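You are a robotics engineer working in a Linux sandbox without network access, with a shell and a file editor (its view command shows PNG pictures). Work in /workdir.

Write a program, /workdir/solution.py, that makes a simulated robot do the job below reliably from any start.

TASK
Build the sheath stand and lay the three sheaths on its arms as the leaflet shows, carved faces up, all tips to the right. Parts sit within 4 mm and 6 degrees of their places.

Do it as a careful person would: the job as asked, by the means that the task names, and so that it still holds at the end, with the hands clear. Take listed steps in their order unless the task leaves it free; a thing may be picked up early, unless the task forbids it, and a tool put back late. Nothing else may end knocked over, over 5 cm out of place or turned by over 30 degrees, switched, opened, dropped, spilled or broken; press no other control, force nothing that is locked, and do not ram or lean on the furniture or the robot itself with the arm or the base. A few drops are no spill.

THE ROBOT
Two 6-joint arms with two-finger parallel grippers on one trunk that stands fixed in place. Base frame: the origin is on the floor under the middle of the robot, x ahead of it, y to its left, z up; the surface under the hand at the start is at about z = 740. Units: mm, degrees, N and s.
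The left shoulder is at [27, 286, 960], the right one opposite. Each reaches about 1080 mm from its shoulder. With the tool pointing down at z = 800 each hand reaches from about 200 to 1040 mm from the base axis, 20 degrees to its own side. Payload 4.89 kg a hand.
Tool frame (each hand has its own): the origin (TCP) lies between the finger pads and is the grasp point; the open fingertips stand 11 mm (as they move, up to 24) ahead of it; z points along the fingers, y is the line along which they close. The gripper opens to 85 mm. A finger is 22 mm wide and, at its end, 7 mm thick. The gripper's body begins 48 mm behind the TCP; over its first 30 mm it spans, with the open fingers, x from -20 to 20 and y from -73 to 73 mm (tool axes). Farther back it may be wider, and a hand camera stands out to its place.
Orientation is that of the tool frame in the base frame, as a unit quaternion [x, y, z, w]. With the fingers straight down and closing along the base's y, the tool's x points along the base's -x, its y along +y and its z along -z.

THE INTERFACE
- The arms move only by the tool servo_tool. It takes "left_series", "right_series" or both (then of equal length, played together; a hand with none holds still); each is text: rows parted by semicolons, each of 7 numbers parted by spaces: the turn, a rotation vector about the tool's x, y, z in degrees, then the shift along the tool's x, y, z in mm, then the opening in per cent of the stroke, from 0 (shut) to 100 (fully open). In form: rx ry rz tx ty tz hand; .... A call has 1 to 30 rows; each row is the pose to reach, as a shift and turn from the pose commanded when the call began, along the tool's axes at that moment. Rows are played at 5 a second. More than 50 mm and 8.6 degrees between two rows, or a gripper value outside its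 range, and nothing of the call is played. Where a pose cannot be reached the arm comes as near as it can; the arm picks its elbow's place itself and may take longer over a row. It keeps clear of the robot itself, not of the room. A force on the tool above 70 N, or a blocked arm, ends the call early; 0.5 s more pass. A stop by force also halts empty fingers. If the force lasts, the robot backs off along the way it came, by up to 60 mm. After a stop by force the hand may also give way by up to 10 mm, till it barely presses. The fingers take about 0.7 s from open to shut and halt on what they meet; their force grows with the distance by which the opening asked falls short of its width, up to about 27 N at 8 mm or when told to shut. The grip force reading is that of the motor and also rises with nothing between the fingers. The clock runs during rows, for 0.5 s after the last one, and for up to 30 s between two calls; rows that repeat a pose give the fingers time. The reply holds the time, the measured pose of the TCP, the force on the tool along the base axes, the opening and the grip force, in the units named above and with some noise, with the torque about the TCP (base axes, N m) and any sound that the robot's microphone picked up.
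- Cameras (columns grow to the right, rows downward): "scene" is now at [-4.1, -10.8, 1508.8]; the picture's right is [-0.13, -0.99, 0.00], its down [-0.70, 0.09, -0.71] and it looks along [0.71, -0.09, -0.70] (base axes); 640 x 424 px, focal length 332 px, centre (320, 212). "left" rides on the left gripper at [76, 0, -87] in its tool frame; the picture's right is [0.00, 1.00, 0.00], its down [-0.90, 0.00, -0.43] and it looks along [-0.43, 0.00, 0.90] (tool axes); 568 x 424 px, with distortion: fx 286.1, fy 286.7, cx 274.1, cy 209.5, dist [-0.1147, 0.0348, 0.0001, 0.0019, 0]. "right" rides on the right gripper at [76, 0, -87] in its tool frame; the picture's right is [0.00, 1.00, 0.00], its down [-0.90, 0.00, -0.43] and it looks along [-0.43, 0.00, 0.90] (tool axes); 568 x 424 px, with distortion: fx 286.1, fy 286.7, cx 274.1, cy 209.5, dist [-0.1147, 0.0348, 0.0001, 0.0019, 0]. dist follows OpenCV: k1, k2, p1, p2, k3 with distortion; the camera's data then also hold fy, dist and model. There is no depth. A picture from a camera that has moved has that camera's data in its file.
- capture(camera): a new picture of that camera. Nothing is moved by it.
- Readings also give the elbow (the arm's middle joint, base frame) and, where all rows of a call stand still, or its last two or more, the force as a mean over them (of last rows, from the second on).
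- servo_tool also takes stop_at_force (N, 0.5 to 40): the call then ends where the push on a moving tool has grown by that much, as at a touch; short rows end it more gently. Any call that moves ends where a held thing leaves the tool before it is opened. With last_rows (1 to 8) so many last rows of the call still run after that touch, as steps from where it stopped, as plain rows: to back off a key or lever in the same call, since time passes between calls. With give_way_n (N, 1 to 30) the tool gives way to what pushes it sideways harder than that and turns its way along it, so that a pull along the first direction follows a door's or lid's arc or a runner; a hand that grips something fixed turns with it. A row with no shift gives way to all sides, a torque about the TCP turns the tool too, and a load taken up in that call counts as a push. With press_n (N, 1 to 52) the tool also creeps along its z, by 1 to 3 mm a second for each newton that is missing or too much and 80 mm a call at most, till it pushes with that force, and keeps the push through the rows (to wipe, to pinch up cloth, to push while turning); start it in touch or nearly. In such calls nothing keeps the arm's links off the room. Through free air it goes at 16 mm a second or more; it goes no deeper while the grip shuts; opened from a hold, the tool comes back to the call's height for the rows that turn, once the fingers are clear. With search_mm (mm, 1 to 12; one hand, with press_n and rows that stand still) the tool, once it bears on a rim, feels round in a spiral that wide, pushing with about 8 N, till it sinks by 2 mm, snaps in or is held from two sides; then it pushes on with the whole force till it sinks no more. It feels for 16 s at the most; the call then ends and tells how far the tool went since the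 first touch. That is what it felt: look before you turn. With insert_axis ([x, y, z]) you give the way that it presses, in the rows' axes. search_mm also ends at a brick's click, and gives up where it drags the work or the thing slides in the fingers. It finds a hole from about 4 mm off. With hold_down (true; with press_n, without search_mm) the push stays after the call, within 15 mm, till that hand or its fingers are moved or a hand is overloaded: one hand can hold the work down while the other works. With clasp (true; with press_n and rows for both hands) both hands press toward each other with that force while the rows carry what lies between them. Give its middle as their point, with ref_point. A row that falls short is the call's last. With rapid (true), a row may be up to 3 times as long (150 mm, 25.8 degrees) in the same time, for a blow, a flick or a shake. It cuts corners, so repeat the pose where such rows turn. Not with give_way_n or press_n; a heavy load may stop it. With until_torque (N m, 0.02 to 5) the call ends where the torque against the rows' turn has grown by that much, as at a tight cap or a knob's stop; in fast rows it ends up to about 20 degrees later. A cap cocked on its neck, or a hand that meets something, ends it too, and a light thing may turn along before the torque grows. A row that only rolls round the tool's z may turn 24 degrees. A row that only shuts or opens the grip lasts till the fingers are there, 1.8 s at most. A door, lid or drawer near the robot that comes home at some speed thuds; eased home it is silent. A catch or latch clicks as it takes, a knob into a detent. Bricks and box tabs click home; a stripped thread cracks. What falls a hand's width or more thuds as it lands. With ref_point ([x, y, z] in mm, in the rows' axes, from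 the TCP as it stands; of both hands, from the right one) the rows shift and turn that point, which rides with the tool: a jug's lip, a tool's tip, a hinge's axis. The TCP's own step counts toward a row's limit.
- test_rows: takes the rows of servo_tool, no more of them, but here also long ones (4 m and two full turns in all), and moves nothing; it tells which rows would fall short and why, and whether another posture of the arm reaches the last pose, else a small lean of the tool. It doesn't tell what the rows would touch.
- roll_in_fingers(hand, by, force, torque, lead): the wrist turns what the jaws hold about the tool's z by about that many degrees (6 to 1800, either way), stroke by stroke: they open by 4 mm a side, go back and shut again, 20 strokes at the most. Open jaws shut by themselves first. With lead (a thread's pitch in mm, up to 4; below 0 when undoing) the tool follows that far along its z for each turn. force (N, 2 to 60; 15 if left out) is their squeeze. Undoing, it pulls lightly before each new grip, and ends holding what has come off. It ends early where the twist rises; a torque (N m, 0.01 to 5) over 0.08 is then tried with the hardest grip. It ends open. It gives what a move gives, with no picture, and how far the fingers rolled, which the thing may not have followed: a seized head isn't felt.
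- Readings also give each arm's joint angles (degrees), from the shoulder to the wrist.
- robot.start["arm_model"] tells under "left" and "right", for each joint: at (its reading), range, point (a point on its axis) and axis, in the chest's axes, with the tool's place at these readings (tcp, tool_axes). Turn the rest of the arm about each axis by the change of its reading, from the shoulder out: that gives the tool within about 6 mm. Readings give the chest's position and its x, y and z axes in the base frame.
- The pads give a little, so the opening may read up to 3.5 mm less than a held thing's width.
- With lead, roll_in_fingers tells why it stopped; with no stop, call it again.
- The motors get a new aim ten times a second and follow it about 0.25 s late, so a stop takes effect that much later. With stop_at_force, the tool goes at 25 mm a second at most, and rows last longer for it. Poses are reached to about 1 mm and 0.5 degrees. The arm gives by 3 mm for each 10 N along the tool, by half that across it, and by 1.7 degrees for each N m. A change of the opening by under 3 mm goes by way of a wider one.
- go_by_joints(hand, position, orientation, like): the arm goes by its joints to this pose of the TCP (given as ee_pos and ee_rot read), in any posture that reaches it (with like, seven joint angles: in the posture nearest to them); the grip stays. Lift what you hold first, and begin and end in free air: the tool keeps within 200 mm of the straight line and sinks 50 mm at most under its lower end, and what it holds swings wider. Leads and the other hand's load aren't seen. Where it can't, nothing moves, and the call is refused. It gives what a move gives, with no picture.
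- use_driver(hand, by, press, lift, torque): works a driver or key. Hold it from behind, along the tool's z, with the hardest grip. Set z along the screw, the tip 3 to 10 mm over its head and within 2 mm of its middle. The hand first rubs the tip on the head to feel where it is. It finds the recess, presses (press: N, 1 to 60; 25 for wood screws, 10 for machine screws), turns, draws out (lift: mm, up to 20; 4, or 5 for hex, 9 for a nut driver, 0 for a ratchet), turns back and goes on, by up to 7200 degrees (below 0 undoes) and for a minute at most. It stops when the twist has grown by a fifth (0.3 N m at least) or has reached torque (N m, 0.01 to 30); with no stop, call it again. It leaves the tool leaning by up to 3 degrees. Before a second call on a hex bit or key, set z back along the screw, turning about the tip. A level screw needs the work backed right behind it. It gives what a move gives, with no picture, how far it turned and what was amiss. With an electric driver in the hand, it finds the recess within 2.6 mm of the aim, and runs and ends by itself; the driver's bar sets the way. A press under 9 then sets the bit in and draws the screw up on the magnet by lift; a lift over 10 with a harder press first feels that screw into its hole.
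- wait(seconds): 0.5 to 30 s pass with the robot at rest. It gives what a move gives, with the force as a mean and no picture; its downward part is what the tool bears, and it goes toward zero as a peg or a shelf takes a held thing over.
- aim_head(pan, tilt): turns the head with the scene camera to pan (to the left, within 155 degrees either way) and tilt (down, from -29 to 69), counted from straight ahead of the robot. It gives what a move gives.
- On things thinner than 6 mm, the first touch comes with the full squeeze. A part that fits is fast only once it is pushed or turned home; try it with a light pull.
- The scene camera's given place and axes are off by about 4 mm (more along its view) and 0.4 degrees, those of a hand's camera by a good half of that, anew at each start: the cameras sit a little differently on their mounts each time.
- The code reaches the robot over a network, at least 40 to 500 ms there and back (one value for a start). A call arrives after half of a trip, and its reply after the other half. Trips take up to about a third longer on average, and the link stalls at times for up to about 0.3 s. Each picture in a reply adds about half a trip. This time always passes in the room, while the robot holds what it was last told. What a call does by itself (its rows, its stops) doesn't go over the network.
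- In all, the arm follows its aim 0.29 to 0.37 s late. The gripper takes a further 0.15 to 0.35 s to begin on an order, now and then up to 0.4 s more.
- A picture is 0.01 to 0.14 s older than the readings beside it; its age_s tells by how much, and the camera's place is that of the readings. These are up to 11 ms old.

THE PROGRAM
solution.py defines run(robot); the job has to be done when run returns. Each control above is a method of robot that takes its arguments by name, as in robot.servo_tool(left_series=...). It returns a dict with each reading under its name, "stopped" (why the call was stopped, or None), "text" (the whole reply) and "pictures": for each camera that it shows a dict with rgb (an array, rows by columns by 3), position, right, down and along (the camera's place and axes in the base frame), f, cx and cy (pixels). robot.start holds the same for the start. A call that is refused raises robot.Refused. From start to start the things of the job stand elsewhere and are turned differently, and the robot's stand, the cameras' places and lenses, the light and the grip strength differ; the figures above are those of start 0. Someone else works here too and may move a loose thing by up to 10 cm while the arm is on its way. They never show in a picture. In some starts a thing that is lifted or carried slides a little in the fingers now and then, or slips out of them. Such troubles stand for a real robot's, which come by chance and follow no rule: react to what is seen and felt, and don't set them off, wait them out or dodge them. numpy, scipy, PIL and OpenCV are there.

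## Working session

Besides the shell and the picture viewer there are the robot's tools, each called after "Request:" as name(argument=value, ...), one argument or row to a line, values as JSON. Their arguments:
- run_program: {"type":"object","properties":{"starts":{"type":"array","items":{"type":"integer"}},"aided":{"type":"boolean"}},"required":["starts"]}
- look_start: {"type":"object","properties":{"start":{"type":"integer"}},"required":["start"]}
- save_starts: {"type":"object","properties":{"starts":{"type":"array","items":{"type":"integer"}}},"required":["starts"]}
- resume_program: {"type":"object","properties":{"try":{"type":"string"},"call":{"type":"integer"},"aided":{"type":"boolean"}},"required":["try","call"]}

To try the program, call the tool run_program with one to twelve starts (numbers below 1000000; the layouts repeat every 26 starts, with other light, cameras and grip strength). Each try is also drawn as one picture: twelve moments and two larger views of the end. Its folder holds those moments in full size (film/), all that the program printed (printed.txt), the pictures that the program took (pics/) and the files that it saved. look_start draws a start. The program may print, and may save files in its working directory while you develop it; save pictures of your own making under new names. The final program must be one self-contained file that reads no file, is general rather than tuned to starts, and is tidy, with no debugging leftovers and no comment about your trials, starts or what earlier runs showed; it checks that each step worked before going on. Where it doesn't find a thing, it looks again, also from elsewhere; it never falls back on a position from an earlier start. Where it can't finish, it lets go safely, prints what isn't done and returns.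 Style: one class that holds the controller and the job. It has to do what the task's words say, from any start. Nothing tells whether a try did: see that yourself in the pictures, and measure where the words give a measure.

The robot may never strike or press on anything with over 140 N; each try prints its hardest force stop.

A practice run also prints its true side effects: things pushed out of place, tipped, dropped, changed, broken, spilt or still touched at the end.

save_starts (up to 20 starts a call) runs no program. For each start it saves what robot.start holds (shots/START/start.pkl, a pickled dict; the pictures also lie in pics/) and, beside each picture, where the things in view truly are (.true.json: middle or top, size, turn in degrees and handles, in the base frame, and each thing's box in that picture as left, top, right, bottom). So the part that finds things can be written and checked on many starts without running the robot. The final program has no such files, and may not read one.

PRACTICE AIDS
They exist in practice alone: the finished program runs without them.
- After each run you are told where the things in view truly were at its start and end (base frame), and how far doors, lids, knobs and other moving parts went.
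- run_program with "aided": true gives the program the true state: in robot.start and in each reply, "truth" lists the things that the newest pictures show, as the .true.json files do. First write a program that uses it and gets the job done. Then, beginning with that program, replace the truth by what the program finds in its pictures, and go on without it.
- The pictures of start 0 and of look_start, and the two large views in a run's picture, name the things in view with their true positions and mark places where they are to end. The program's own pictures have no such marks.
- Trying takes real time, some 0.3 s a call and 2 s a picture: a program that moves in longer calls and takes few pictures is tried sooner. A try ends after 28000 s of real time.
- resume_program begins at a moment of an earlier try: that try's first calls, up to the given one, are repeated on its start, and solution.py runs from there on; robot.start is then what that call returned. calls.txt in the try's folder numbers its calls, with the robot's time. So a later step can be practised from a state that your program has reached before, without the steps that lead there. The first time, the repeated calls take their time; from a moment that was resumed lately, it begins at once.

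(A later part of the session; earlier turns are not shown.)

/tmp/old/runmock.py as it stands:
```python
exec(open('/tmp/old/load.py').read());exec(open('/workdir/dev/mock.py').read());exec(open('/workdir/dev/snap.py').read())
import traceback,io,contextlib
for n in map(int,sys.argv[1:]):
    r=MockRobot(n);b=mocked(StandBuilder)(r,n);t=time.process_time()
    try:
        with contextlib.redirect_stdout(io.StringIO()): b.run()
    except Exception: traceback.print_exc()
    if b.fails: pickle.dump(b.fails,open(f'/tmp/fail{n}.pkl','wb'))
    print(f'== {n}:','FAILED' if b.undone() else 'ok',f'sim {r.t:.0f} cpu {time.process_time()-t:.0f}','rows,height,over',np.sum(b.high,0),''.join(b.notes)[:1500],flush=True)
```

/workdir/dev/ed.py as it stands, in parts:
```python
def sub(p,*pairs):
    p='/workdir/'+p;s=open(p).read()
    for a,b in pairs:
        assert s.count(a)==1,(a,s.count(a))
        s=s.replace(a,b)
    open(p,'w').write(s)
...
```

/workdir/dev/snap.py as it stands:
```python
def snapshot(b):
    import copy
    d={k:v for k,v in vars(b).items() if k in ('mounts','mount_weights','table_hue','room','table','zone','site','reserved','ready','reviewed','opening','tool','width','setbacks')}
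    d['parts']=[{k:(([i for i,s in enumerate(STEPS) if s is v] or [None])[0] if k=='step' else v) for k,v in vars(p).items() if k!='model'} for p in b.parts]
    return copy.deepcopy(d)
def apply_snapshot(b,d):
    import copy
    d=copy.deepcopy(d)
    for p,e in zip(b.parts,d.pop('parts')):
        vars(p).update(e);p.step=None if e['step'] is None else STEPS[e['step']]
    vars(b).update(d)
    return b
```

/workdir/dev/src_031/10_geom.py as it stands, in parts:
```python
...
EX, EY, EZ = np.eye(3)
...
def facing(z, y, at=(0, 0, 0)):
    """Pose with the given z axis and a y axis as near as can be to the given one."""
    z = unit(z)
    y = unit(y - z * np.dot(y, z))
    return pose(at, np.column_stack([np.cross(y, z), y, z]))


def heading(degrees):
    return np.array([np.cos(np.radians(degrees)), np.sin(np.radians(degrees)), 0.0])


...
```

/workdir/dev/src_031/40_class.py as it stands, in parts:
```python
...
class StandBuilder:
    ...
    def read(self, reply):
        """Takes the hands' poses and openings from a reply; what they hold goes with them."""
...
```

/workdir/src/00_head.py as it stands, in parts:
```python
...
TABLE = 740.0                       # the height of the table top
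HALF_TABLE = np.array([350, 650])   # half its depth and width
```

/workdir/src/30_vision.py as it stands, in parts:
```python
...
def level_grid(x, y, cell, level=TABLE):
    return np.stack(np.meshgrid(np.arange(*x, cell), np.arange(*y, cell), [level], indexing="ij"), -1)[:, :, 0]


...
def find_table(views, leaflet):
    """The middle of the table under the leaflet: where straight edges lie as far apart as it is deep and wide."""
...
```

```bash
cd /workdir && ls && ls dev && sed -n 225,330p src/40_class.py && grep -n "find_table\|edge_strengths\|HALF_TABLE" -r src dev/*.py
```

```text
build.sh
dev
pics
runs
shots
solution.py
src
start0
t.py
t2.py
tab.py
v
awk.py
base_eval.py
cal.py
cmp.py
col.py
dbg.py
det.py
dims.py
dropmock.py
dropper.py
e1.py
e2.py
e3.py
e4.py
ed.py
ends.py
faces.py
fitdims.py
holds.py
judge.py
kin.py
kit0.py
lib0.py
load.py
logs.py
m1.py
meas.py
mock.py
plan.py
rails.py
resurvey.py
runmock.py
sheet.py
site.py
sites.py
slid_eval.py
slips.py
snap.py
solution_031.py
src_029
src_031
src_old
sum.py
t.py
table_eval.py
truth
x1.py
            elif guess.sight > .6 and guess.score < SURE * .8:
                self.lose(part)
        self.search(views)

    def put(self, part, T):
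        """Notes where a part is; what is mounted goes with the base."""
        if part is self.base:
            for other in self.parts:
                if other.seat is not None:
                    other.T = T @ other.seat
        part.T = T

    def overview(self):
        """Pictures of the whole table from both hands."""
        views = []
        for place, turn, pitch in SURVEY:
            for hand in HANDS:
                self.opening[hand] = STROKE
                self.follow(hand, self.route_to(hand, camera_at(hand, place, turn, pitch)) or [])
            views += [self.view(hand) for hand in HANDS]
        return views

    def calibrate(self, guesses, views, reaches):
        """Fits the guesses, and learns from them how the cameras sit on the hands."""
        corrections, weights = fit(guesses, views, reaches, self.mount_weights)
        self.mount_weights = inverse(inverse(weights) + inverse(block_diag(*[firmness(.15, .025)] * 2)))
        for hand in HANDS:
            self.mounts[hand] = self.mounts[hand] @ corrections[hand]
        for view in views:
            view.T = view.T @ corrections[view.hand]

    def survey(self):
        """The first look: finds the leaflet and all parts, and learns how the cameras sit."""
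        views = self.overview()
        for hand in HANDS:
            self.travel(hand, camera_at(hand, (760, 120, 1050), 60, -5))
            views.append(self.view(hand))
        leaflet = find_leaflet(views)
        if leaflet is None:
            raise RuntimeError("the leaflet was not found")
        self.room = np.array([box((-8, 8), (-218, 218), (0, 305), leaflet @ pose(turn=EY * 27))])
        self.table = (520, 1260), leaflet[1, 3] + np.array([-720, 700])
        self.search(views, 2)
        found = [part for part in self.parts if part.T is not None]
        guesses = [self.guess(part) for part in found]
        self.calibrate(guesses, views, (12, 12, 12, 10, 10, 10, 8, 8, 8, 6, 6, 6, 4, 4, 3, 3, 2, 2))
        for part, guess in zip(found, guesses):
            part.T = guess.T if guess.score > SURE and part.name == "upright" else None
        self.search(views, 1)
        self.search(views)
        self.furnish(leaflet)

    def furnish(self, leaflet):
        """Notes the wall, the next bench and the part of the table to work on, going by the leaflet in its middle."""
        x, y = leaflet[:2, 3]
        self.zone = (x - 465, y - 520), (x, y + 520)
        self.room = np.concatenate([self.room[:1], [box((-500, 1500), (y - 900, y - 775), (0, 2000)),
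                                                    box((500, 1500), (y + 725, 1500), (0, 1050))]])

    def glance(self, place, rises, turns=range(0, 360, 15)):
        """A picture of a place on the table from some side, as a list; it is empty if no free hand gets there."""
        stand = NOTHING if self.base.T is None else box((-125, 125), (-70, 70), (0, 240), self.base.T)[None]
        for hand in sorted(HANDS, key=lambda hand: -(place + heading(np.mean(turns)) * 200) @ MIRROR[hand][1, :3]):
            if not self.load_of(hand):
                self.opening[hand] = STROKE
                self.park(OTHER[hand])
                if self.take_vantage(hand, place, [], stand, rises, (260, 320), turns):
                    return [self.view(hand)]
        return []

    def find_astray(self, part, views, place):
        """Guesses for a part round a place that does not lie flat on the table: on the base, or propped on things."""
        screens, base, model = self.things(part), self.base, part.model
        alike = self.things(part, *(other for other in self.parts if other.model.stuff != model.stuff))
        guesses = [guess for lump in unexplained(views, model.stuff, place, screens, alike)
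                   for guess in find_fallen(model, views, screens, lump)]
        if base.T is not None and model.stuff != base.model.stuff:
            on_top = find_lying(model, views, self.things(part, base), 3, model.rests,
                                base.T[:2, 3, None] + (-170, 170), TABLE + 2 * base.model.half[2])
            guesses += [guess for guess in on_top
                        if (np.abs(carry(inverse(base.T), guess.T[:3, 3])) < base.model.half)[:2].all()]
        return guesses

    def look_for(self, part):
        """Looks from four sides at where a part was last: it may have fallen on or against something."""
        place = np.array([*part.last[:2], TABLE + 20])
        views = [view for turn, rises in ((110, (45, 55)), (180, (40, 50)), (180, (78, 88)), (250, (45, 55)))
                 for view in self.glance(place, rises, range(turn - 30, turn + 31, 15))]
        self.observe(views)
        if len(views) < 2 or part is self.base:
            return
        needed = SURE
        if part.T is not None:
            flat = self.guess(part)
            fit([flat], views, (3, 2, 2))
            needed = flat.score + .06
        for guess in self.find_astray(part, views, place) if needed < .76 else ():
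            if guess.score > needed:
                part.T, needed = righted(guess, views), guess.score

    def look_around(self):
        """Looks for the missing parts: first where they were last, then all over the table."""
        for part in self.missing():
            if part.T is None and part.last is not None:
                self.look_for(part)
        views = []
src/30_vision.py:358:def edge_strengths(views, grid):
src/30_vision.py:371:def find_table(views, leaflet):
src/30_vision.py:374:    for across, along, half, length, spread in ((EY, EX, HALF_TABLE[1], 250, 220), (EX, EY, HALF_TABLE[0], 600, 90)):
src/30_vision.py:377:        strengths = edge_strengths(views, grid)
src/00_head.py:23:HALF_TABLE = np.array([350, 650])   # half its depth and width
dev/table_eval.py:2:_es=edge_strengths;S=[]
dev/table_eval.py:3:def edge_strengths(v,g): S.append(_es(v,g));return S[-1]
dev/table_eval.py:7:    views=[V(e) for e in L[:8]];leaf=find_leaflet(views);t=time.time();m=find_table(views,leaf);t=time.time()-t;r=[]
```

```bash
cd /workdir && cat dev/mock.py && cat dev/runmock.py && cat dev/table_eval.py
```

```text
"""Kinematic stand-in for the robot, with perception replaced by the true state."""
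def layout(n,rng):
    T={}
    for f in glob.glob(f'/workdir/shots/{n%26}/pics/*.true.json'):
        for t in json.load(open(f))['things']: T[(t['name'],tuple(t['centre']))]=t
    out=[]
    for t in T.values():
        name=t['name'].replace('stand ','').replace('finished ','').replace('brass ','')
        if name not in KIT: continue
        if name=='upright': P=lying(KIT[name],EX*rng.choice([-1,1]),t['centre'],90-t['yaw'])
        else: P=pose(t['centre'],EZ*t['yaw']);P[2,3]=TABLE-KIT[name].corners[:,2].min()
        out.append([name,P])
    if n>=100:
        done=[]
        for e in sorted(out,key=lambda e:-KIT[e[0]].half.prod()):
            for k in range(3000):
                far=(35 if e[0] in('base','upright') or 'sheath' in e[0] else 60)*(1+k/300)
                spin=rng.uniform(-180,180) if e[0] in('rail','finial') or rng.random()<(.5 if e[0]=='base' else .2) and e[0]!='upright' else rng.uniform(-15,15)+180*(e[0]!='base')*rng.integers(2)
                P=shifted(e[1],rng.uniform(-far,far,3)*(1,1,0));P[:3,:3]=pose(turn=EZ*spin)[:3,:3]@P[:3,:3]
                B=placed(P,KIT[e[0]].boxes);C=corners_of(B).reshape(-1,3)
                if C[:,0].min()>585 and C[:,0].max()<1120 and -660<C[:,1].min() and C[:,1].max()<660 and (not done or gaps(B[None],np.concatenate(done))[0]>14): break
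            e[1]=P;done.append(B)
    base=[P for nm,P in out if nm=='base'][0].copy();base[1,3]=np.clip(base[1,3]*.5+rng.uniform(-30,30)*(n>=100),-70,70)
    C=corners_of(np.concatenate([placed(P,KIT[nm].boxes) for nm,P in out])).reshape(-1,3);base[1,3]=np.clip(base[1,3],C[:,1].max()-640,C[:,1].min()+640)
    B=np.concatenate([placed(P,KIT[nm].boxes) for nm,P in out]);C=corners_of(B).reshape(-1,3)
    near=C[np.abs(C[:,1]-base[1,3])<225]
    return out,pose((max(near[:,0].max()+18,1040,C[:,0].min()+440),base[1,3],TABLE))
class MockRobot:
    class Refused(Exception): pass
    def __init__(s,n):
        d=pickle.load(open(f'/workdir/shots/{n%26}/start.pkl','rb'));s.pic=d['pictures']['left']
        s.T={h:pose(d[h+'_ee_pos'],Rotation.from_quat(d[h+'_ee_rot']).as_matrix()) for h in HANDS};s.w=dict.fromkeys(HANDS,85.);s.t=0;s.calls=0;s.pics=0;s.closing=0
        s.start=s.reply();s.ctl=None;s.trace=[]
    def reply(s):
        r=dict(t=round(s.t,1),stopped=None,text='')
        for h in HANDS: r.update({h+'_ee_pos':s.T[h][:3,3].copy(),h+'_ee_rot':Rotation.from_matrix(s.T[h][:3,:3]).as_quat(),h+'_grip_width':s.w[h],h+'_contact_force':[0,0,0],h+'_wrist_torque':[0,0,0]})
        return r
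    def wait(s,seconds): s.t+=seconds;return s.reply()
    def servo_tool(s,**kw):
        s.calls+=1
        for h in HANDS:
            if h+'_series' not in kw: continue
            rows=np.array([r.split() for r in kw[h+'_series'].split(';')],float);assert len(rows)<=30
            P=[s.T[h]]+[s.T[h]@pose(r[3:6],r[:3]) for r in rows]
            for a,b in zip(P,P[1:]):
                far,turn=apart(a,b);assert far<=50 and turn<=8.6,(far,turn)
                assert leeway(joints(h,b))>-1,joints(h,b)
            s.T[h]=P[-1];w=rows[-1,6]*.85
            if w==0 and s.w[h]>0 and s.ctl.load_of(h) is None: s.w[h]=s.closing
            elif w>0: s.w[h]=w
        s.t+=len(rows)*.2+.8
        return s.reply()
def mocked(cls):
    class M(cls):
        def __init__(s,robot,n):
            super().__init__(robot);robot.ctl=s;s.n=n;s.notes=[];s.rng=np.random.default_rng(n);s.slid=0;s.high=[];s.fails=[]
            c=robot.pic;s.lens=Record(rgb=c['rgb'],fx=c['f'],fy=c['fy'],cx=c['cx'],cy=c['cy'],dist=c['dist'])
        def view(s,hand): s.robot.pics+=1;return None
        def observe(s,views): pass
        global best_lying
        def best_lying(guess,view): return guess.T
        def check_hold(s,part,views):
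            if s.n>=100 and s.rng.random()<.06 and s.slid<4 and part.T[2,3]>770 and gaps(placed(part.T,part.model.boxes)[None],s.things(part))[0]>2:
                k=min(1,part.model.half.max()/40);s.slid+=1
                part.held=pose((s.rng.uniform(-12,12)*k,0,s.rng.uniform(-2,5)*k),EY*s.rng.uniform(-18,18))@part.held;part.T=s.tool[part.hand]@part.held;s.notes.append('~')
            return 1
        def align(s,part,step): s.robot.pics+=2;s.check_hold(part,None)
        def vantages(s,hand,target,parts,*a):
            t=super().vantages(hand,target,[],*a);return t[s.rng.permutation(min(len(t),40))]
        def travel(s,hand,goal,beyond=()):
            part=s.load_of(hand)
            if part and s.n>=100 and s.rng.random()<.03:
                at=between(s.tool[hand],goal,s.rng.random())[:3,3];part.hand=None
                for k in range(999):
                    up=part.model.rests[s.rng.integers(len(part.model.rests))];P=lying(part.model,up,at+s.rng.normal(0,30+k/3,3),s.rng.uniform(0,360))
                    if gaps(placed(P,part.model.boxes)[None],s.things(part))[0]>6 and P[0,3]>s.zone[0][0]+20: break
                part.T=P;s.notes.append(f'[DROP {P[0,3]:.0f},{P[1,3]:.0f} up{up.astype(int)}]');raise RuntimeError('slip')
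            super().travel(hand,goal,beyond)
        def shed(s,part):
            super().shed(part);s.notes.append('[SHED]');part.T=lying(part.model,part.model.rests[0],part.last,0)
        def nudge(s,part):
            a=part.T;s.robot.closing=0;s.pressed='';super().nudge(part);s.notes.append(s.pressed)
            if part.T is None:
                part.T=pose(part.last,a[:3,:3])
                if a[2,3]>TABLE+28 and (np.abs(carry(inverse(s.base.T),part.T[:3,3]))>s.base.model.half)[:2].any():
                    part.T[2,3]-=28
                    while gaps(placed(part.T,part.model.boxes)[None],placed(s.base.T,s.base.model.core))[0]<0: part.T=shifted(part.T,unit(part.last-a[:3,3])*2)
            s.notes.append(f'[NUDGE {a[:2,3].round()}>{part.T[:2,3].round()}]')
        def push(s,hand,shift,force,mm=1.5):
            if force==3 and shift[2]==-30: super().push(hand,-EZ*8,force);return True
            return super().push(hand,shift,force,mm)
        def shift_stand(s,move,fixed):
            r=super().shift_stand(move,fixed);s.notes.append(f'[SHIFT {move[:2].round()} {r}]');return r
        def servo(s,hand,poses,**o):
            p=s.load_of(hand)
            if 'press_n' in o: s.pressed='P'
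            if p and not o and len(poses)>3:
                P=np.array(poses)@p.held;s.high.append([len(P),np.maximum(P[:,2,3]-TABLE,0).sum(),((P[:,0,3]>s.base.T[0,3]-70)&(P[:,2,3]>840)).sum()])
            return super().servo(hand,poses,**o)
        def advance(s):
            snap=snapshot(s)
            try: super().advance()
            except RuntimeError as e:
                if str(e)!='slip': s.notes.append(f'\n   !!{e} {[f.name for f in traceback.extract_tb(e.__traceback__)][2:]}\n   ');s.fails.append(snap)
                raise
            except Exception: s.notes.append(traceback.format_exc());raise
        def inspect(s,steps,views):
            for st in filter(s.sitter,steps): p=s.sitter(st);p.sits=True;p.miss=np.zeros((1,3));p.T=s.base.T@p.seat
        def close_on(s,hand,part,place,grip,width):
            s.notes.append(('>' if part.hand else ' '+part.name[:3]+':')+hand[0]+(f"{inverse(grip)[:3,:3].T[:,2]@[0,0,0]+(grip@[0,0,12,1])[0]:.0f}" if 'sheath' in part.name else ''))
            s.robot.closing=width-1;return super().close_on(hand,part,place,grip,width)
        def set_down(s,part,goals):
            super().set_down(part,goals);s.notes.append(f'(down {part.T[0,3]:.0f},{part.T[1,3]:.0f}'+(f',{turn_of(part.T)[2]:.0f})' if part is s.base else ')'))
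        def slide_base(s,plan):
            super().slide_base(plan);s.notes.append(f'(slid {s.base.T[0,3]:.0f},{s.base.T[1,3]:.0f},{turn_of(s.base.T)[2]:.0f} by {plan.move[2]:.0f} tilt {np.degrees(np.arccos(-plan.grip[2,2])):.0f})')
        def take_vantage(s,*a):
            r=super().take_vantage(*a)
            if not r: s.notes.append('[NOVIEW]')
            return r
        def survey(s):
            s.overview()
            L,leaflet=layout(s.n,np.random.default_rng(s.n))
            for name,P in L: [p for p in s.parts if p.name==name and p.T is None][0].T=P
            s.room = np.array([box((-8, 8), (-218, 218), (0, 305), leaflet @ pose(turn=EY * 27))])
            s.furnish(leaflet)
    return M
exec(open('/workdir/dev/load.py').read());exec(open('/workdir/dev/mock.py').read());exec(open('/workdir/dev/snap.py').read())
import traceback,io,contextlib
for n in map(int,sys.argv[1:]):
    r=MockRobot(n);b=mocked(StandBuilder)(r,n);t=time.process_time()
    try:
        with contextlib.redirect_stdout(io.StringIO()): b.run()
    except Exception: traceback.print_exc()
    if b.fails: pickle.dump(b.fails,open(f'/tmp/fail{n}.pkl','wb'))
    print(f'== {n}:','FAILED' if b.undone() else 'ok',f'sim {r.t:.0f} cpu {time.process_time()-t:.0f}','rows,height,over',np.sum(b.high,0),''.join(b.notes)[:1500],flush=True)
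exec(open('/workdir/dev/logs.py').read())
_es=edge_strengths;S=[]
def edge_strengths(v,g): S.append(_es(v,g));return S[-1]
for d in sorted(glob.glob('runs/0[23][0-9]_start*'),key=lambda d:int(d.split('start')[1])%26):
    if not os.path.exists(d+'/log.pkl') or int(d[5:8])<25: continue
    with open(d+'/log.pkl','rb') as h: L=[pickle.load(h) for _ in range(9)]
    views=[V(e) for e in L[:8]];leaf=find_leaflet(views);t=time.time();m=find_table(views,leaf);t=time.time()-t;r=[]
    for s,n in zip(S[-2:],(520,280)):
        p=s[:-n]*s[n:];k=p.argmax();r.append(p[k]/max(p[np.abs(np.arange(len(p))-k)>6].max(),1e-9))
    print('%d:%.0f,%.0f(x%.0f,x%.0f)'%(int(d.split('start')[1])%26,*m,*r),end='  ',flush=True)
print(t)
```

```bash
cd /workdir && sed -n 330,390p src/30_vision.py && grep -n "self\.zone\|self\.table\|self\.room" src/*.py && sed -n 1,45p src/00_head.py
```

```text
    pixels = project(view, local)
    on_table = sample(hues, pixels)[within(view, pixels) & (local[..., 2] > 30)]
    view.table = (commonest(on_table, np.median(on_table, axis=0), (.1, .06, .04, .03)) if table is None
                  else commonest(on_table, table, (.04, .03)))
    view.stuff = materials(hues, view.table)
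    return view


def level_grid(x, y, cell, level=TABLE):
    return np.stack(np.meshgrid(np.arange(*x, cell), np.arange(*y, cell), [level], indexing="ij"), -1)[:, :, 0]


def find_leaflet(views):
    """Pose of the middle of the leaflet's lower edge, with x leading away behind it, or None."""
    grid = level_grid((850, 1300), (-600, 600), 3.0)
    paper = cv2.blur(plan_view(views, "paper", grid, NOTHING), (5, 3)) > 0
    rows = paper.argmax(0)
    edge = grid[rows, np.arange(len(rows))][paper.any(0)]
    best, found = 40, None
    for turn in np.arange(-30, 31, .5):
        away = edge @ heading(turn)
        on_line = np.abs(away - away[:, None]) < 3
        if len(edge) and on_line.sum(1).max() > best:
            points = edge[on_line[on_line.sum(1).argmax()]]
            best, found = len(points), pose(np.percentile(points, (2, 98), axis=0).mean(0), EZ * turn)
    return found


def edge_strengths(views, grid):
    """How clearly the pictures show a straight edge along each column of a level grid."""
    total, count = 0, 20
    for view in views:
        local = carry(inverse(view.T), grid)
        pixels = project(view, local)
        seen = in_sight(view, pixels, NOTHING, 9) & (np.hypot(local[..., 0], local[..., 1]) < 1.5 * local[..., 2])
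        colours, seen = sample(view.soft, pixels), seen[:, 4:] & seen[:, :-4]
        steps = (colours[:, 4:] - colours[:, :-4]) * seen[..., None] / view.soft[..., 0].mean()
        total, count = total + np.linalg.norm(steps.sum(0), axis=-1), count + seen.sum(0)
    return np.pad(total / count, 2)


def find_table(views, leaflet):
    """The middle of the table under the leaflet: where straight edges lie as far apart as it is deep and wide."""
    middle, cell = leaflet[:3, 3] - EX * 115, 2.5
    for across, along, half, length, spread in ((EY, EX, HALF_TABLE[1], 250, 220), (EX, EY, HALF_TABLE[0], 600, 90)):
        offsets, apart_by = np.arange(-half - spread, half + spread, cell), int(2 * half / cell)
        grid = middle + np.outer(offsets, across) + np.outer(np.arange(-length, length, 5), along)[:, None]
        strengths = edge_strengths(views, grid)
        middle = middle + across * (offsets[(strengths[:-apart_by] * strengths[apart_by:]).argmax()] + half)
    return middle[:2]


def slid(guess, views):
    """The fitted guess for a lying part, unless it fits clearly better farther along its length.

    The long edges agree anywhere along it, so a fit can come to rest short of the ends.
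    """
    if guess.score > CLEAR:
        return guess
    along, reach = guess.T[:3, guess.model.half.argmax()] * (1, 1, 0), guess.model.half.max()
    rivals = [moved(guess, shifted(guess.T, along * far), firm=resting(guess.T)) for far in np.arange(-reach, reach, 7)]
src/40_class.py:49:        self.table_hue = dict.fromkeys(HANDS)
src/40_class.py:50:        self.room = self.reserved = NOTHING
src/40_class.py:51:        self.table = self.zone = self.site = self.lens = None
src/40_class.py:77:        return np.concatenate([self.room] + [placed(part.T, part.model.boxes) for part in self.parts
src/40_class.py:144:        front = self.zone[0][0] + 10
src/40_class.py:174:        view = make_view(picture, hand, self.mounts[hand], self.table_hue[hand], dict(self.tool),
src/40_class.py:176:        if self.table_hue[hand] is None:
src/40_class.py:177:            self.table_hue[hand] = view.table
src/40_class.py:210:                               model.rests[:rests], self.table)
src/40_class.py:265:        self.room = np.array([box((-8, 8), (-218, 218), (0, 305), leaflet @ pose(turn=EY * 27))])
src/40_class.py:266:        self.table = (520, 1260), leaflet[1, 3] + np.array([-720, 700])
src/40_class.py:280:        self.zone = (x - 465, y - 520), (x, y + 520)
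src/40_class.py:281:        self.room = np.concatenate([self.room[:1], [box((-500, 1500), (y - 900, y - 775), (0, 2000)),
src/40_class.py:385:            poses = np.concatenate([shifted(TURNS, (self.zone[0][0] + x, self.site[1, 3] + y, z))
src/40_class.py:577:        (front, right), (_, left) = self.zone
src/40_class.py:618:        (front, right), (_, left) = self.zone
src/40_class.py:643:                  & (ends[:, 0] > self.zone[0][0] + 100))
src/40_class.py:719:                and gaps(placed(T, self.base.model.core)[None], self.room)[0] > 25)
src/40_class.py:733:        costs[grazes(boxes, self.room) | (gaps(boxes[:, -1:], self.room, 50) < 45)] = np.inf
src/40_class.py:741:                    if room_at(hand, tools[n], grips.widths[n] + PLAY, self.room).min() > 10:
src/40_class.py:767:                fixed = np.concatenate([self.room, boxes[-1:]] + [placed(self.site @ step.seat, KIT[step.name].boxes)
src/40_class.py:1006:        if self.zone is None:
src/40_class.py:1031:        if self.setbacks > 1 and self.zone:
"""Builds the sheath stand of the leaflet and lays the three sheaths on it.

Every part has a model of edges and boxes. The edges are fitted to the pictures of the hand cameras, which gives
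the pose of a part on the table, in the fingers and on the stand; the boxes serve to plan grips and free ways.
One hand brings each part to its seat while the other one watches, and each step is inspected before the next.
Lengths are in mm, angles in degrees and forces in N; poses are 4x4 matrices in the robot's base frame.
"""
from contextlib import suppress
from functools import lru_cache
from itertools import chain, islice, product
from types import SimpleNamespace as Record

import cv2
import numpy as np
from scipy import ndimage
from scipy.linalg import block_diag
from scipy.sparse.csgraph import dijkstra
from scipy.spatial.transform import Rotation

HANDS = ("left", "right")
OTHER = {"left": "right", "right": "left"}
TABLE = 740.0                       # the height of the table top
HALF_TABLE = np.array([350, 650])   # half its depth and width
```

```bash
cd /workdir && sed -n 135,152p src/40_class.py; echo ...; sed -n 378,392p src/40_class.py; echo ...; sed -n 572,660p src/40_class.py; echo ...; sed -n 700,775p src/40_class.py; echo ...; sed -n 995,1060p src/40_class.py
```

```text
    def route_to(self, hand, goal, margin=15):
        """Tool poses of a free way to the goal for a hand and its load, or None."""
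        part, start, width = self.load_of(hand), self.tool[hand], max(self.width[hand], self.opening[hand])
        fixed = np.concatenate([self.things(part), self.arm(OTHER[hand])])
        if room_at(hand, goal[None], self.opening[hand] or self.width[hand], fixed)[0] < -2:
            return None
        if part is None:
            return route(hand, start, goal, width, fixed, margin)
        front = self.zone[0][0] + 10
        return route(hand, start, goal, width, fixed, margin, placed(part.held, part.model.boxes), front,
                     (front + self.site[0, 3]) / 2 - 15)

    def travel(self, hand, goal, beyond=()):
        """Goes to the goal round all that is known; the other arm makes room for it and for the poses beyond."""
        other, poses = OTHER[hand], np.array([goal, *beyond])
        crowded = room_at(hand, poses, self.width[hand], self.arm(other), 40).min() < 20
        way = None if crowded and not self.load_of(other) else self.route_to(hand, goal)
...
        costs = costs.reshape(len(goals), -1)
        return costs.min(0), costs.argmin(0)

    def meeting(self, part, giver, grip, width, takes, fixed, start):
        """The best way to hand a part over, in front of the stand or else beside or above it; or None."""
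        costs = crowding(takes, grip, width)
        for spread, heights in ((130, (880, 950, 1030)), (290, (900, 1010, 1130))) if np.isfinite(costs).any() else ():
            poses = np.concatenate([shifted(TURNS, (self.zone[0][0] + x, self.site[1, 3] + y, z))
                                    for x in (70, 130) for y in (-spread, 0, spread) for z in heights])
            plan = self.meeting_at(poses, part, giver, grip, width, takes, costs, fixed, start)
            if plan:
                return plan
        return None

    def meeting_at(self, poses, part, giver, grip, width, takes, costs, fixed, start):
...

    # ------------------------------------------------------------ making room

    def free_spots(self, part, up, near):
        """Some poses, unlike each other, in which a part could lie away from the stand with an axis up."""
        (front, right), (_, left) = self.zone
        places = level_grid((front + 25, 960), (right, left), 25.0, 0).reshape(-1, 3)
        spots = np.concatenate([shifted(np.tile(lying(part.model, up, (0, 0), turn), (len(places), 1, 1)), places)
                                for turn in range(0, 360, 30)])
        boxes = placed(spots, part.model.boxes)
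        room = gaps(boxes, np.concatenate([self.things(part), self.reserved]), 40)
        inside = (boxes[..., 0, 3] - np.abs(boxes[..., 0, :3] * boxes[..., 4]).sum(-1)).min(1) > front
        costs = np.add(*apart(pose(near, part.T[:3, :3]), spots)) - 10 * room + np.maximum(spots[:, 0, 3] - 850, 0) * 3
        costs, chosen = np.where(inside & (room > 15), self.shaken(costs, 60), np.inf), []
        while len(chosen) < 16 and np.isfinite(costs.min()):
            chosen.append(costs.argmin())
            costs[np.add(*apart(spots[chosen[-1]], spots)) < 70] = np.inf
        return spots[chosen]

    def set_down(self, part, goals):
        """Brings a part to one of some places on the table."""
        index = self.fetch([part], goals, LIFT)[1]
        if index is None:
            raise RuntimeError(f"no way to lay the {part.name} down")
        hand, goal = part.hand, goals[index]
        self.travel(hand, shifted(goal, LIFT[-1]) @ inverse(part.held), [goal @ inverse(part.held)])
        self.check_hold(part, [self.view(hand)])
        self.glide(hand, shifted(goal, LIFT[0]) @ inverse(part.held), 12)
        self.push(hand, -LIFT[0] - EZ, 7)
        self.let_go(hand, part, PLAY + 1)
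        part.T = goal
        self.observe([self.view(hand)])

    def put_aside(self, part, near=None):
        """Lays a part on a free place, near where it is or near a given point, without turning it over if it can."""
        rests = part.model.rests if part.hand else [max(part.model.rests, key=part.T[2, :3].dot)]
        choices = [self.free_spots(part, up, part.T[:3, 3] if near is None else near) for up in rests]
        choices = [spots for spots in choices if len(spots)]
        if not choices:
            raise RuntimeError(f"no free place for the {part.name}")
        direct = (spots for spots in choices if part.hand and self.goal_for(part, spots, LIFT) is not None)
        self.set_down(part, next(direct, choices[0]))

    def shed(self, part):
        """Lowers a part, however it lies in the fingers, till it touches a free place on the table, and lets go."""
        hand, fixed, height = part.hand, self.things(part), EZ * 2 * part.model.half.max()
        (front, right), (_, left) = self.zone
        tools = np.array([facing(-EZ, heading(turn), place) for turn in range(0, 360, 45)
                          for place in level_grid((front + 90, 900), (right, left), 50.0, TABLE + 27).reshape(-1, 3)])
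        room = np.minimum(gaps(placed(tools @ part.held, part.model.boxes), fixed, 50),
                          room_at(hand, tools, part.width + 30, fixed, 50))
        for k in np.argsort(np.add(*apart(self.tool[hand], tools)) / 30 - room)[:20]:
            way = self.route_to(hand, shifted(tools[k], height))
            if way is not None:
                self.follow(hand, way + [shifted(tools[k], height)])
                self.push(hand, -height, 4)
                self.let_go(hand, part, 30)
                return self.lose(part)
        raise RuntimeError(f"no way to let the {part.name} go")

    def nudge(self, part):
        """Moves a part that cannot be gripped toward a freer place: the shut fingers push it, or press and draw it."""
        fixed = self.things(part)
        moves = np.array([heading(turn) * far for far in (0, 40, 80, 120) for turn in range(0, 360, 15)])
        poses = shifted(slides(part.T, moves, 16)[:, :7], EZ)
        beside = fixed[corners_of(fixed)[..., 2].max(1) > lowest(placed(part.T, part.model.boxes)) + 3]
        room = gaps(placed(poses, part.model.boxes).reshape(-1, 1, 3, 5), beside, 50).reshape(len(moves), 7, -1)
        ends = poses[:, -1, :2, 3]
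        costs = (np.linalg.norm((ends - (790, 0)) / (6, 25), axis=1) + np.maximum(ends[:, 0] - 930, 0)
                 - room[:, -1].mean(1))
        useful = ((costs < costs[0] - 2) & (room.min((1, 2)) > min(room[0, 0].min(), 4) - 2)
                  & (ends[:, 0] > self.zone[0][0] + 100))
        moves = moves[useful][np.argsort(self.shaken(costs[useful], 3))]
        for pressing, move, hand in product((False, True), moves, HANDS):
            tools = pokes(spots_on(part) if pressing else spots_behind(part, move))
            move, shut = move + unit(move) * 12 * (not pressing), np.zeros(len(tools))
            efforts = apart(part.T, tools)[0] / 40 + tools[:, 2, 2]
            efforts = efforts if pressing else strain(hand, tools, shut, [0 * EZ], self.things(), efforts, 300)
            efforts = strain(hand, tools, shut, np.linspace(0, move, 5)[1:], fixed, efforts)
            if np.isfinite(efforts.min()):
                tool = tools[efforts.argmin()]
                self.set_opening(hand, 0)
                self.travel(hand, backed(tool, STANDOFF), [tool, shifted(tool, move)])
                self.glide(hand, shifted(backed(tool, 25 * (not pressing)), EZ * 8 * pressing), 12)
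                if pressing and self.push(hand, -EZ * 30, 3):
                    self.servo(hand, straight(self.tool[hand], shifted(self.tool[hand], move), 6), press_n=4,
                               insert_axis=list(-tool[2, :3]))
                elif not pressing and not self.push(hand, (tool - self.tool[hand])[:3, 3], 5, 4):
                    self.push(hand, move, 8, 4)
...
                if (self.well_sited(shifted(base.T, move))
                        and self.bother(part, np.concatenate([rest, placed(pose(move), boxes)])) < 15
                        and self.shift_stand(move, self.things(*stand))):
                    return None
        return self.nudge(part)

    def empty_hands(self, kept=()):
        """Lays down on the table what the hands hold, but for the kept parts."""
        for part in self.parts:
            if part.hand and part not in kept:
                with suppress(RuntimeError):
                    self.put_aside(part)
                if part.hand:
                    self.park(OTHER[part.hand])
                    self.shed(part)

    def well_sited(self, T):
        """Whether a base at T faces the robot where both hands can work on it."""
        return (T[0, 3] < 932 and abs(T[1, 3]) < 135 and -T[1, 0] > np.cos(np.radians(28))
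                and gaps(placed(T, self.base.model.core)[None], self.room)[0] > 25)

    def plan_slide(self):
        """How to slide the base to a good site, or else toward one, with few things in the way."""
        base = self.base
        moves = np.array(list(product(np.arange(800, 981, 15) - base.T[0, 3], np.arange(-120, 121, 20) - base.T[1, 3],
                                      np.arange(-200, 201, 10) - (turn_of(base.T)[2] + 90) % 10)))
        poses = slides(base.T, moves, 11)
        boxes, sites = placed(poses, base.model.core)[:, :, 0], poses[:, -1]
        askew = np.degrees(np.arccos(np.clip(-sites[:, 1, 0], -1, 1)))
        costs = (np.abs(sites[:, 0, 3] - 860) / 60 + np.abs(sites[:, 1, 3]) / 100 + askew / 10
                 + np.abs(moves[:, 2]) / 200 + 30 * ((askew > 15) | (sites[:, 0, 3] > 925)))
        for part in self.lying_parts()[1:]:
            costs += grazes(boxes, placed(part.T, part.model.boxes)) * (3 + part.model.half.max() / 30)
        costs[grazes(boxes, self.room) | (gaps(boxes[:, -1:], self.room, 50) < 45)] = np.inf
        picks = [(hand, self.pickings(hand, base, self.things(base))) for hand in HANDS]
        for k in np.argsort(self.shaken(costs, 3))[:np.isfinite(costs).sum()]:
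            for hand, grips in picks:
                tools = poses[k] @ grips.tools[:, None]
                q = joints(hand, np.concatenate([tools, backed(tools[:, -1:], STANDOFF)], 1))
                fits = (leeway(q).min(1) > 4) & (np.abs(np.diff(q, axis=1)).max((1, 2)) < 60)
                for n in sorted(np.nonzero(fits)[0], key=lambda n: grips.costs[n] + 20 * grips.tools[n, 2, 2]):
                    if room_at(hand, tools[n], grips.widths[n] + PLAY, self.room).min() > 10:
                        return Record(move=moves[k], poses=poses[k], hand=hand, grip=grips.tools[n],
                                      width=grips.widths[n])
        raise RuntimeError("no way to slide the base")

    def slide_base(self, plan):
        """Pinches the base between a mortise and its end, and slides it over the table."""
        base, hand = self.base, plan.hand
        self.park(OTHER[hand])
        if self.take(base, hand, plan.grip, plan.width):
            count = 3 + int(max(np.linalg.norm(plan.move[:2]) / 4, abs(plan.move[2]) / 3))
            level = facing(EZ, base.T[:3, 1], (*base.T[:2, 3], TABLE + base.model.half[2]))
            poses = slides(level, plan.move[None], count)[0]
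            self.follow(hand, shifted(poses, EZ) @ inverse(base.held))
            self.let_go(hand, base, PLAY + 1)
            base.T = poses[-1]
            self.observe([self.view(hand)])

    def in_the_way(self, poses):
        """A lying part that bars the base's way, or that is easier to take up now than once the stand has grown."""
        boxes = placed(poses, self.base.model.core)[:, 0]
        for part in self.lying_parts()[1:]:
            if grazes(boxes[None], placed(part.T, part.model.boxes))[0]:
                return part
            if self.well_sited(self.site) and apart(part.T, self.site)[0] < 330:
                last = max(k for k, step in enumerate(STEPS) if step.name == part.name)
                fixed = np.concatenate([self.room, boxes[-1:]] + [placed(self.site @ step.seat, KIT[step.name].boxes)
                                                                  for step in STEPS[:last]])
                if self.bother(part, fixed) > 6 and np.isfinite(self.bother(part, self.things(part))):
                    return part
        return None

    def prepare_site(self):
        """Takes one step toward a base that faces the robot, with room to work round it."""
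        self.ready = False
...
        self.inspect([step], [self.view(hand) for hand in HANDS])
        if fetched and step.name == "arm" and part.sits and part.miss[0] @ fitting.out > PROUD:
            self.mount(step)

    def undone(self):
        return [step for step in STEPS if not (self.sitter(step) and self.sitter(step).sits)]

    # ------------------------------------------------------------ the whole job

    def advance(self):
        """Does the next piece of the work."""
        if self.zone is None:
            self.survey()
        elif self.missing():
            self.look_around()
        elif not self.ready or not self.sitter(STEPS[0]) and max(apart(self.base.T, self.site)) > 15:
            self.prepare_site()
        elif not self.undone():
            self.look_over(STEPS)
            self.reviewed = True
        else:
            step = self.undone()[0]
            if self.sitter(step):
                self.look_over([step])
            if step in self.undone() and not self.missing():
                self.mount(step)

    def recover(self):
        """Gets the hands clear after a setback; after several, starts afresh with empty hands and a new look."""
        for hand in HANDS:
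            if not self.load_of(hand):
                clear, fixed = backed(self.tool[hand], STANDOFF), np.concatenate([self.things(), self.arm(OTHER[hand])])
                if self.opening[hand] == 0 and room_at(hand, clear[None], 25, fixed)[0] > 2:
                    self.servo(hand, straight(self.tool[hand], clear, 15))
                self.set_opening(hand, max(self.opening[hand], 25))
                self.park(hand)
        if self.setbacks > 1 and self.zone:
            self.empty_hands()
            views = self.overview()
            self.observe(views)
            if self.base.T is not None:
                self.inspect(STEPS[:2], views)

    def run(self):
        """Works till the finished stand has been looked over or nothing helps, then gets the hands clear."""
        for _ in range(120):
            left = len(self.undone())
            if self.reviewed and not left or self.setbacks > 9:
                break
            try:
                self.advance()
            except Exception as trouble:
                print("Setback:", trouble)
                self.setbacks += 1
                with suppress(Exception):
                    self.recover()
            if len(self.undone()) < left:
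                self.setbacks = 0
        for hand in HANDS:
            with suppress(Exception):
                self.empty_hands()
                self.park(hand)
        undone = [step.name for step in self.undone()]
        print("Not done: " + ", ".join(undone) if undone else "The stand is built and the sheaths lie on it.")
```

```bash
cd /workdir && export OPENBLAS_NUM_THREADS=1 && cat dev/ed.py && cat > t.py <<'EOF'
exec(open('dev/ed.py').read())
sub(C,
('''        self.table = (520, 1260), leaflet[1, 3] + np.array([-720, 700])
''','''        middle = find_table(views, leaflet)
        self.table = middle[:, None] + np.outer(HALF_TABLE + 40, (-1, 1))
'''),
('''        self.furnish(leaflet)

    def furnish(self, leaflet):
        """Notes the wall, the next bench and the part of the table to work on, going by the leaflet in its middle."""
        x, y = leaflet[:2, 3]
        self.zone = (x - 465, y - 520), (x, y + 520)
''','''        self.furnish(*middle)

    def furnish(self, x, y):
        """Notes the wall, the next bench and the part of the table to work on, going by the table's middle."""
        self.zone = Record(front=x - HALF_TABLE[0], sides=(y - 520, y + 520))
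'''),
('front = self.zone[0][0] + 10','front = self.zone.front + 10'),
('(self.zone[0][0] + x, self.site','(self.zone.front + x, self.site'),
('''        (front, right), (_, left) = self.zone
        places = level_grid((front + 25, 960), (right, left), 25.0, 0).reshape(-1, 3)
''','''        front = self.zone.front
        places = level_grid((front + 25, 960), self.zone.sides, 25.0, 0).reshape(-1, 3)
'''),
('''        (front, right), (_, left) = self.zone
        tools = np.array([facing(-EZ, heading(turn), place) for turn in range(0, 360, 45)
                          for place in level_grid((front + 90, 900), (right, left), 50.0, TABLE + 27).reshape(-1, 3)])
''','''        places = level_grid((self.zone.front + 90, 900), self.zone.sides, 50.0, TABLE + 27).reshape(-1, 3)
        tools = np.array([facing(-EZ, heading(turn), place) for turn in range(0, 360, 45) for place in places])
'''),
('self.zone[0][0] + 100','self.zone.front + 100'),
('"""The first look: finds the leaflet and all parts, and learns how the cameras sit."""','"""The first look: finds the leaflet, the table and all parts, and learns how the cameras sit."""'),
)
sub('dev/mock.py',
("P[0,3]>s.zone[0][0]+20","P[0,3]>s.zone.front+20"),
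("            s.furnish(leaflet)","            s.furnish(*MID[s.n%26])"),
("def layout(n,rng):","MID={0:(930,-100),1:(1030,-100),2:(930,0),3:(980,50),4:(980,-100),5:(930,100),6:(980,100),7:(930,100),8:(930,50),9:(930,0),10:(930,100),16:(930,50),17:(930,-100),18:(930,0),19:(930,-100),20:(980,100),21:(930,100),22:(930,0),23:(930,0),24:(930,100),25:(980,50),**{k:(930,0) for k in range(11,16)}}\ndef layout(n,rng):"),
)
EOF
python3 t.py; grep -n "zone" src/*.py; grep -n "def find_lying" -A22 src/30_vision.py; cat dev/load.py; cat build.sh
```

```text
def sub(p,*pairs):
    p='/workdir/'+p;s=open(p).read()
    for a,b in pairs:
        assert s.count(a)==1,(a,s.count(a))
        s=s.replace(a,b)
    open(p,'w').write(s)
def swap(path,a,b,new):
    s=open('/workdir/'+path).read();i=s.index(a);j=s.index(b,i);open('/workdir/'+path,'w').write(s[:i]+new+s[j:])
C='src/40_class.py'
src/40_class.py:51:        self.table = self.zone = self.site = self.lens = None
src/40_class.py:144:        front = self.zone.front + 10
src/40_class.py:280:        self.zone = Record(front=x - HALF_TABLE[0], sides=(y - 520, y + 520))
src/40_class.py:385:            poses = np.concatenate([shifted(TURNS, (self.zone.front + x, self.site[1, 3] + y, z))
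src/40_class.py:577:        front = self.zone.front
src/40_class.py:578:        places = level_grid((front + 25, 960), self.zone.sides, 25.0, 0).reshape(-1, 3)
src/40_class.py:618:        places = level_grid((self.zone.front + 90, 900), self.zone.sides, 50.0, TABLE + 27).reshape(-1, 3)
src/40_class.py:642:                  & (ends[:, 0] > self.zone.front + 100))
src/40_class.py:1005:        if self.zone is None:
src/40_class.py:1030:        if self.setbacks > 1 and self.zone:
396:def find_lying(model, views, screens, wanted, rests, region, level=TABLE):
397-    """Guesses for parts of one kind that lie flat on a level, the best first; screens hide what is known."""
398-    guesses, cell = [], 2.0 if model.half.max() < 50 else 3.0
399-    for axis in dict.fromkeys(np.abs(up).argmax() for up in rests):
400-        grid = level_grid(*region, cell, level + 1.2 * model.half[axis])
401-        half = np.sort(np.delete(model.half, axis))[::-1]
402-        for score, row, column, turn in matches(plan_view(views, model.stuff, grid, screens), cell, half, wanted + 2):
403-            if score < .2:
404-                break
405-            at = grid[row, column]
406-            turns = turn + np.arange(0, 360, 180 if half[0] > 1.5 * half[1] or axis == 2 else 30)
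407-            ways = [lying(model, up, at + heading(way) * slide, way, level) for up in rests if up[axis] for way in turns
408-                    for slide in ((0,) if half[0] < 115 else (-9, 0, 9))]
409-            ways = [Record(model=model, T=T, firm=resting(T), screens=screens, hand=None) for T in ways]
410-            fit(ways, sorted(views, key=lambda view: -sight_of(view, at))[:3], SEEK)
411-            guesses += ways
412-    chosen = []
413-    for guess in sorted(guesses, key=lambda guess: -guess.score):
414-        plain = guess.score > CLEAR and guess.sight > .6
415-        taken = [placed(other.T, model.boxes) for other in chosen] + [NOTHING if plain else screens]
416-        if guess.sight > .3 and gaps(placed(guess.T, model.boxes)[None], np.concatenate(taken))[0] > -3:
417-            chosen.append(guess)
418-    return chosen[:wanted]
import os;os.environ['OPENBLAS_NUM_THREADS']='1'
import glob,pickle,json,sys,time
for f in sorted(glob.glob('/workdir/src/*.py')): exec(compile(open(f).read(),f,'exec'))
np.set_printoptions(precision=2,suppress=True,linewidth=200)
#!/bin/sh
# ./build.sh            final file;  ./build.sh dbg [extra.py]   with logging
cd /workdir; cat src/*.py > solution.py
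[ "$1" = dbg ] && cat dev/snap.py dev/dbg.py $2 >> solution.py
python3 -m py_compile solution.py && rm -rf __pycache__
```

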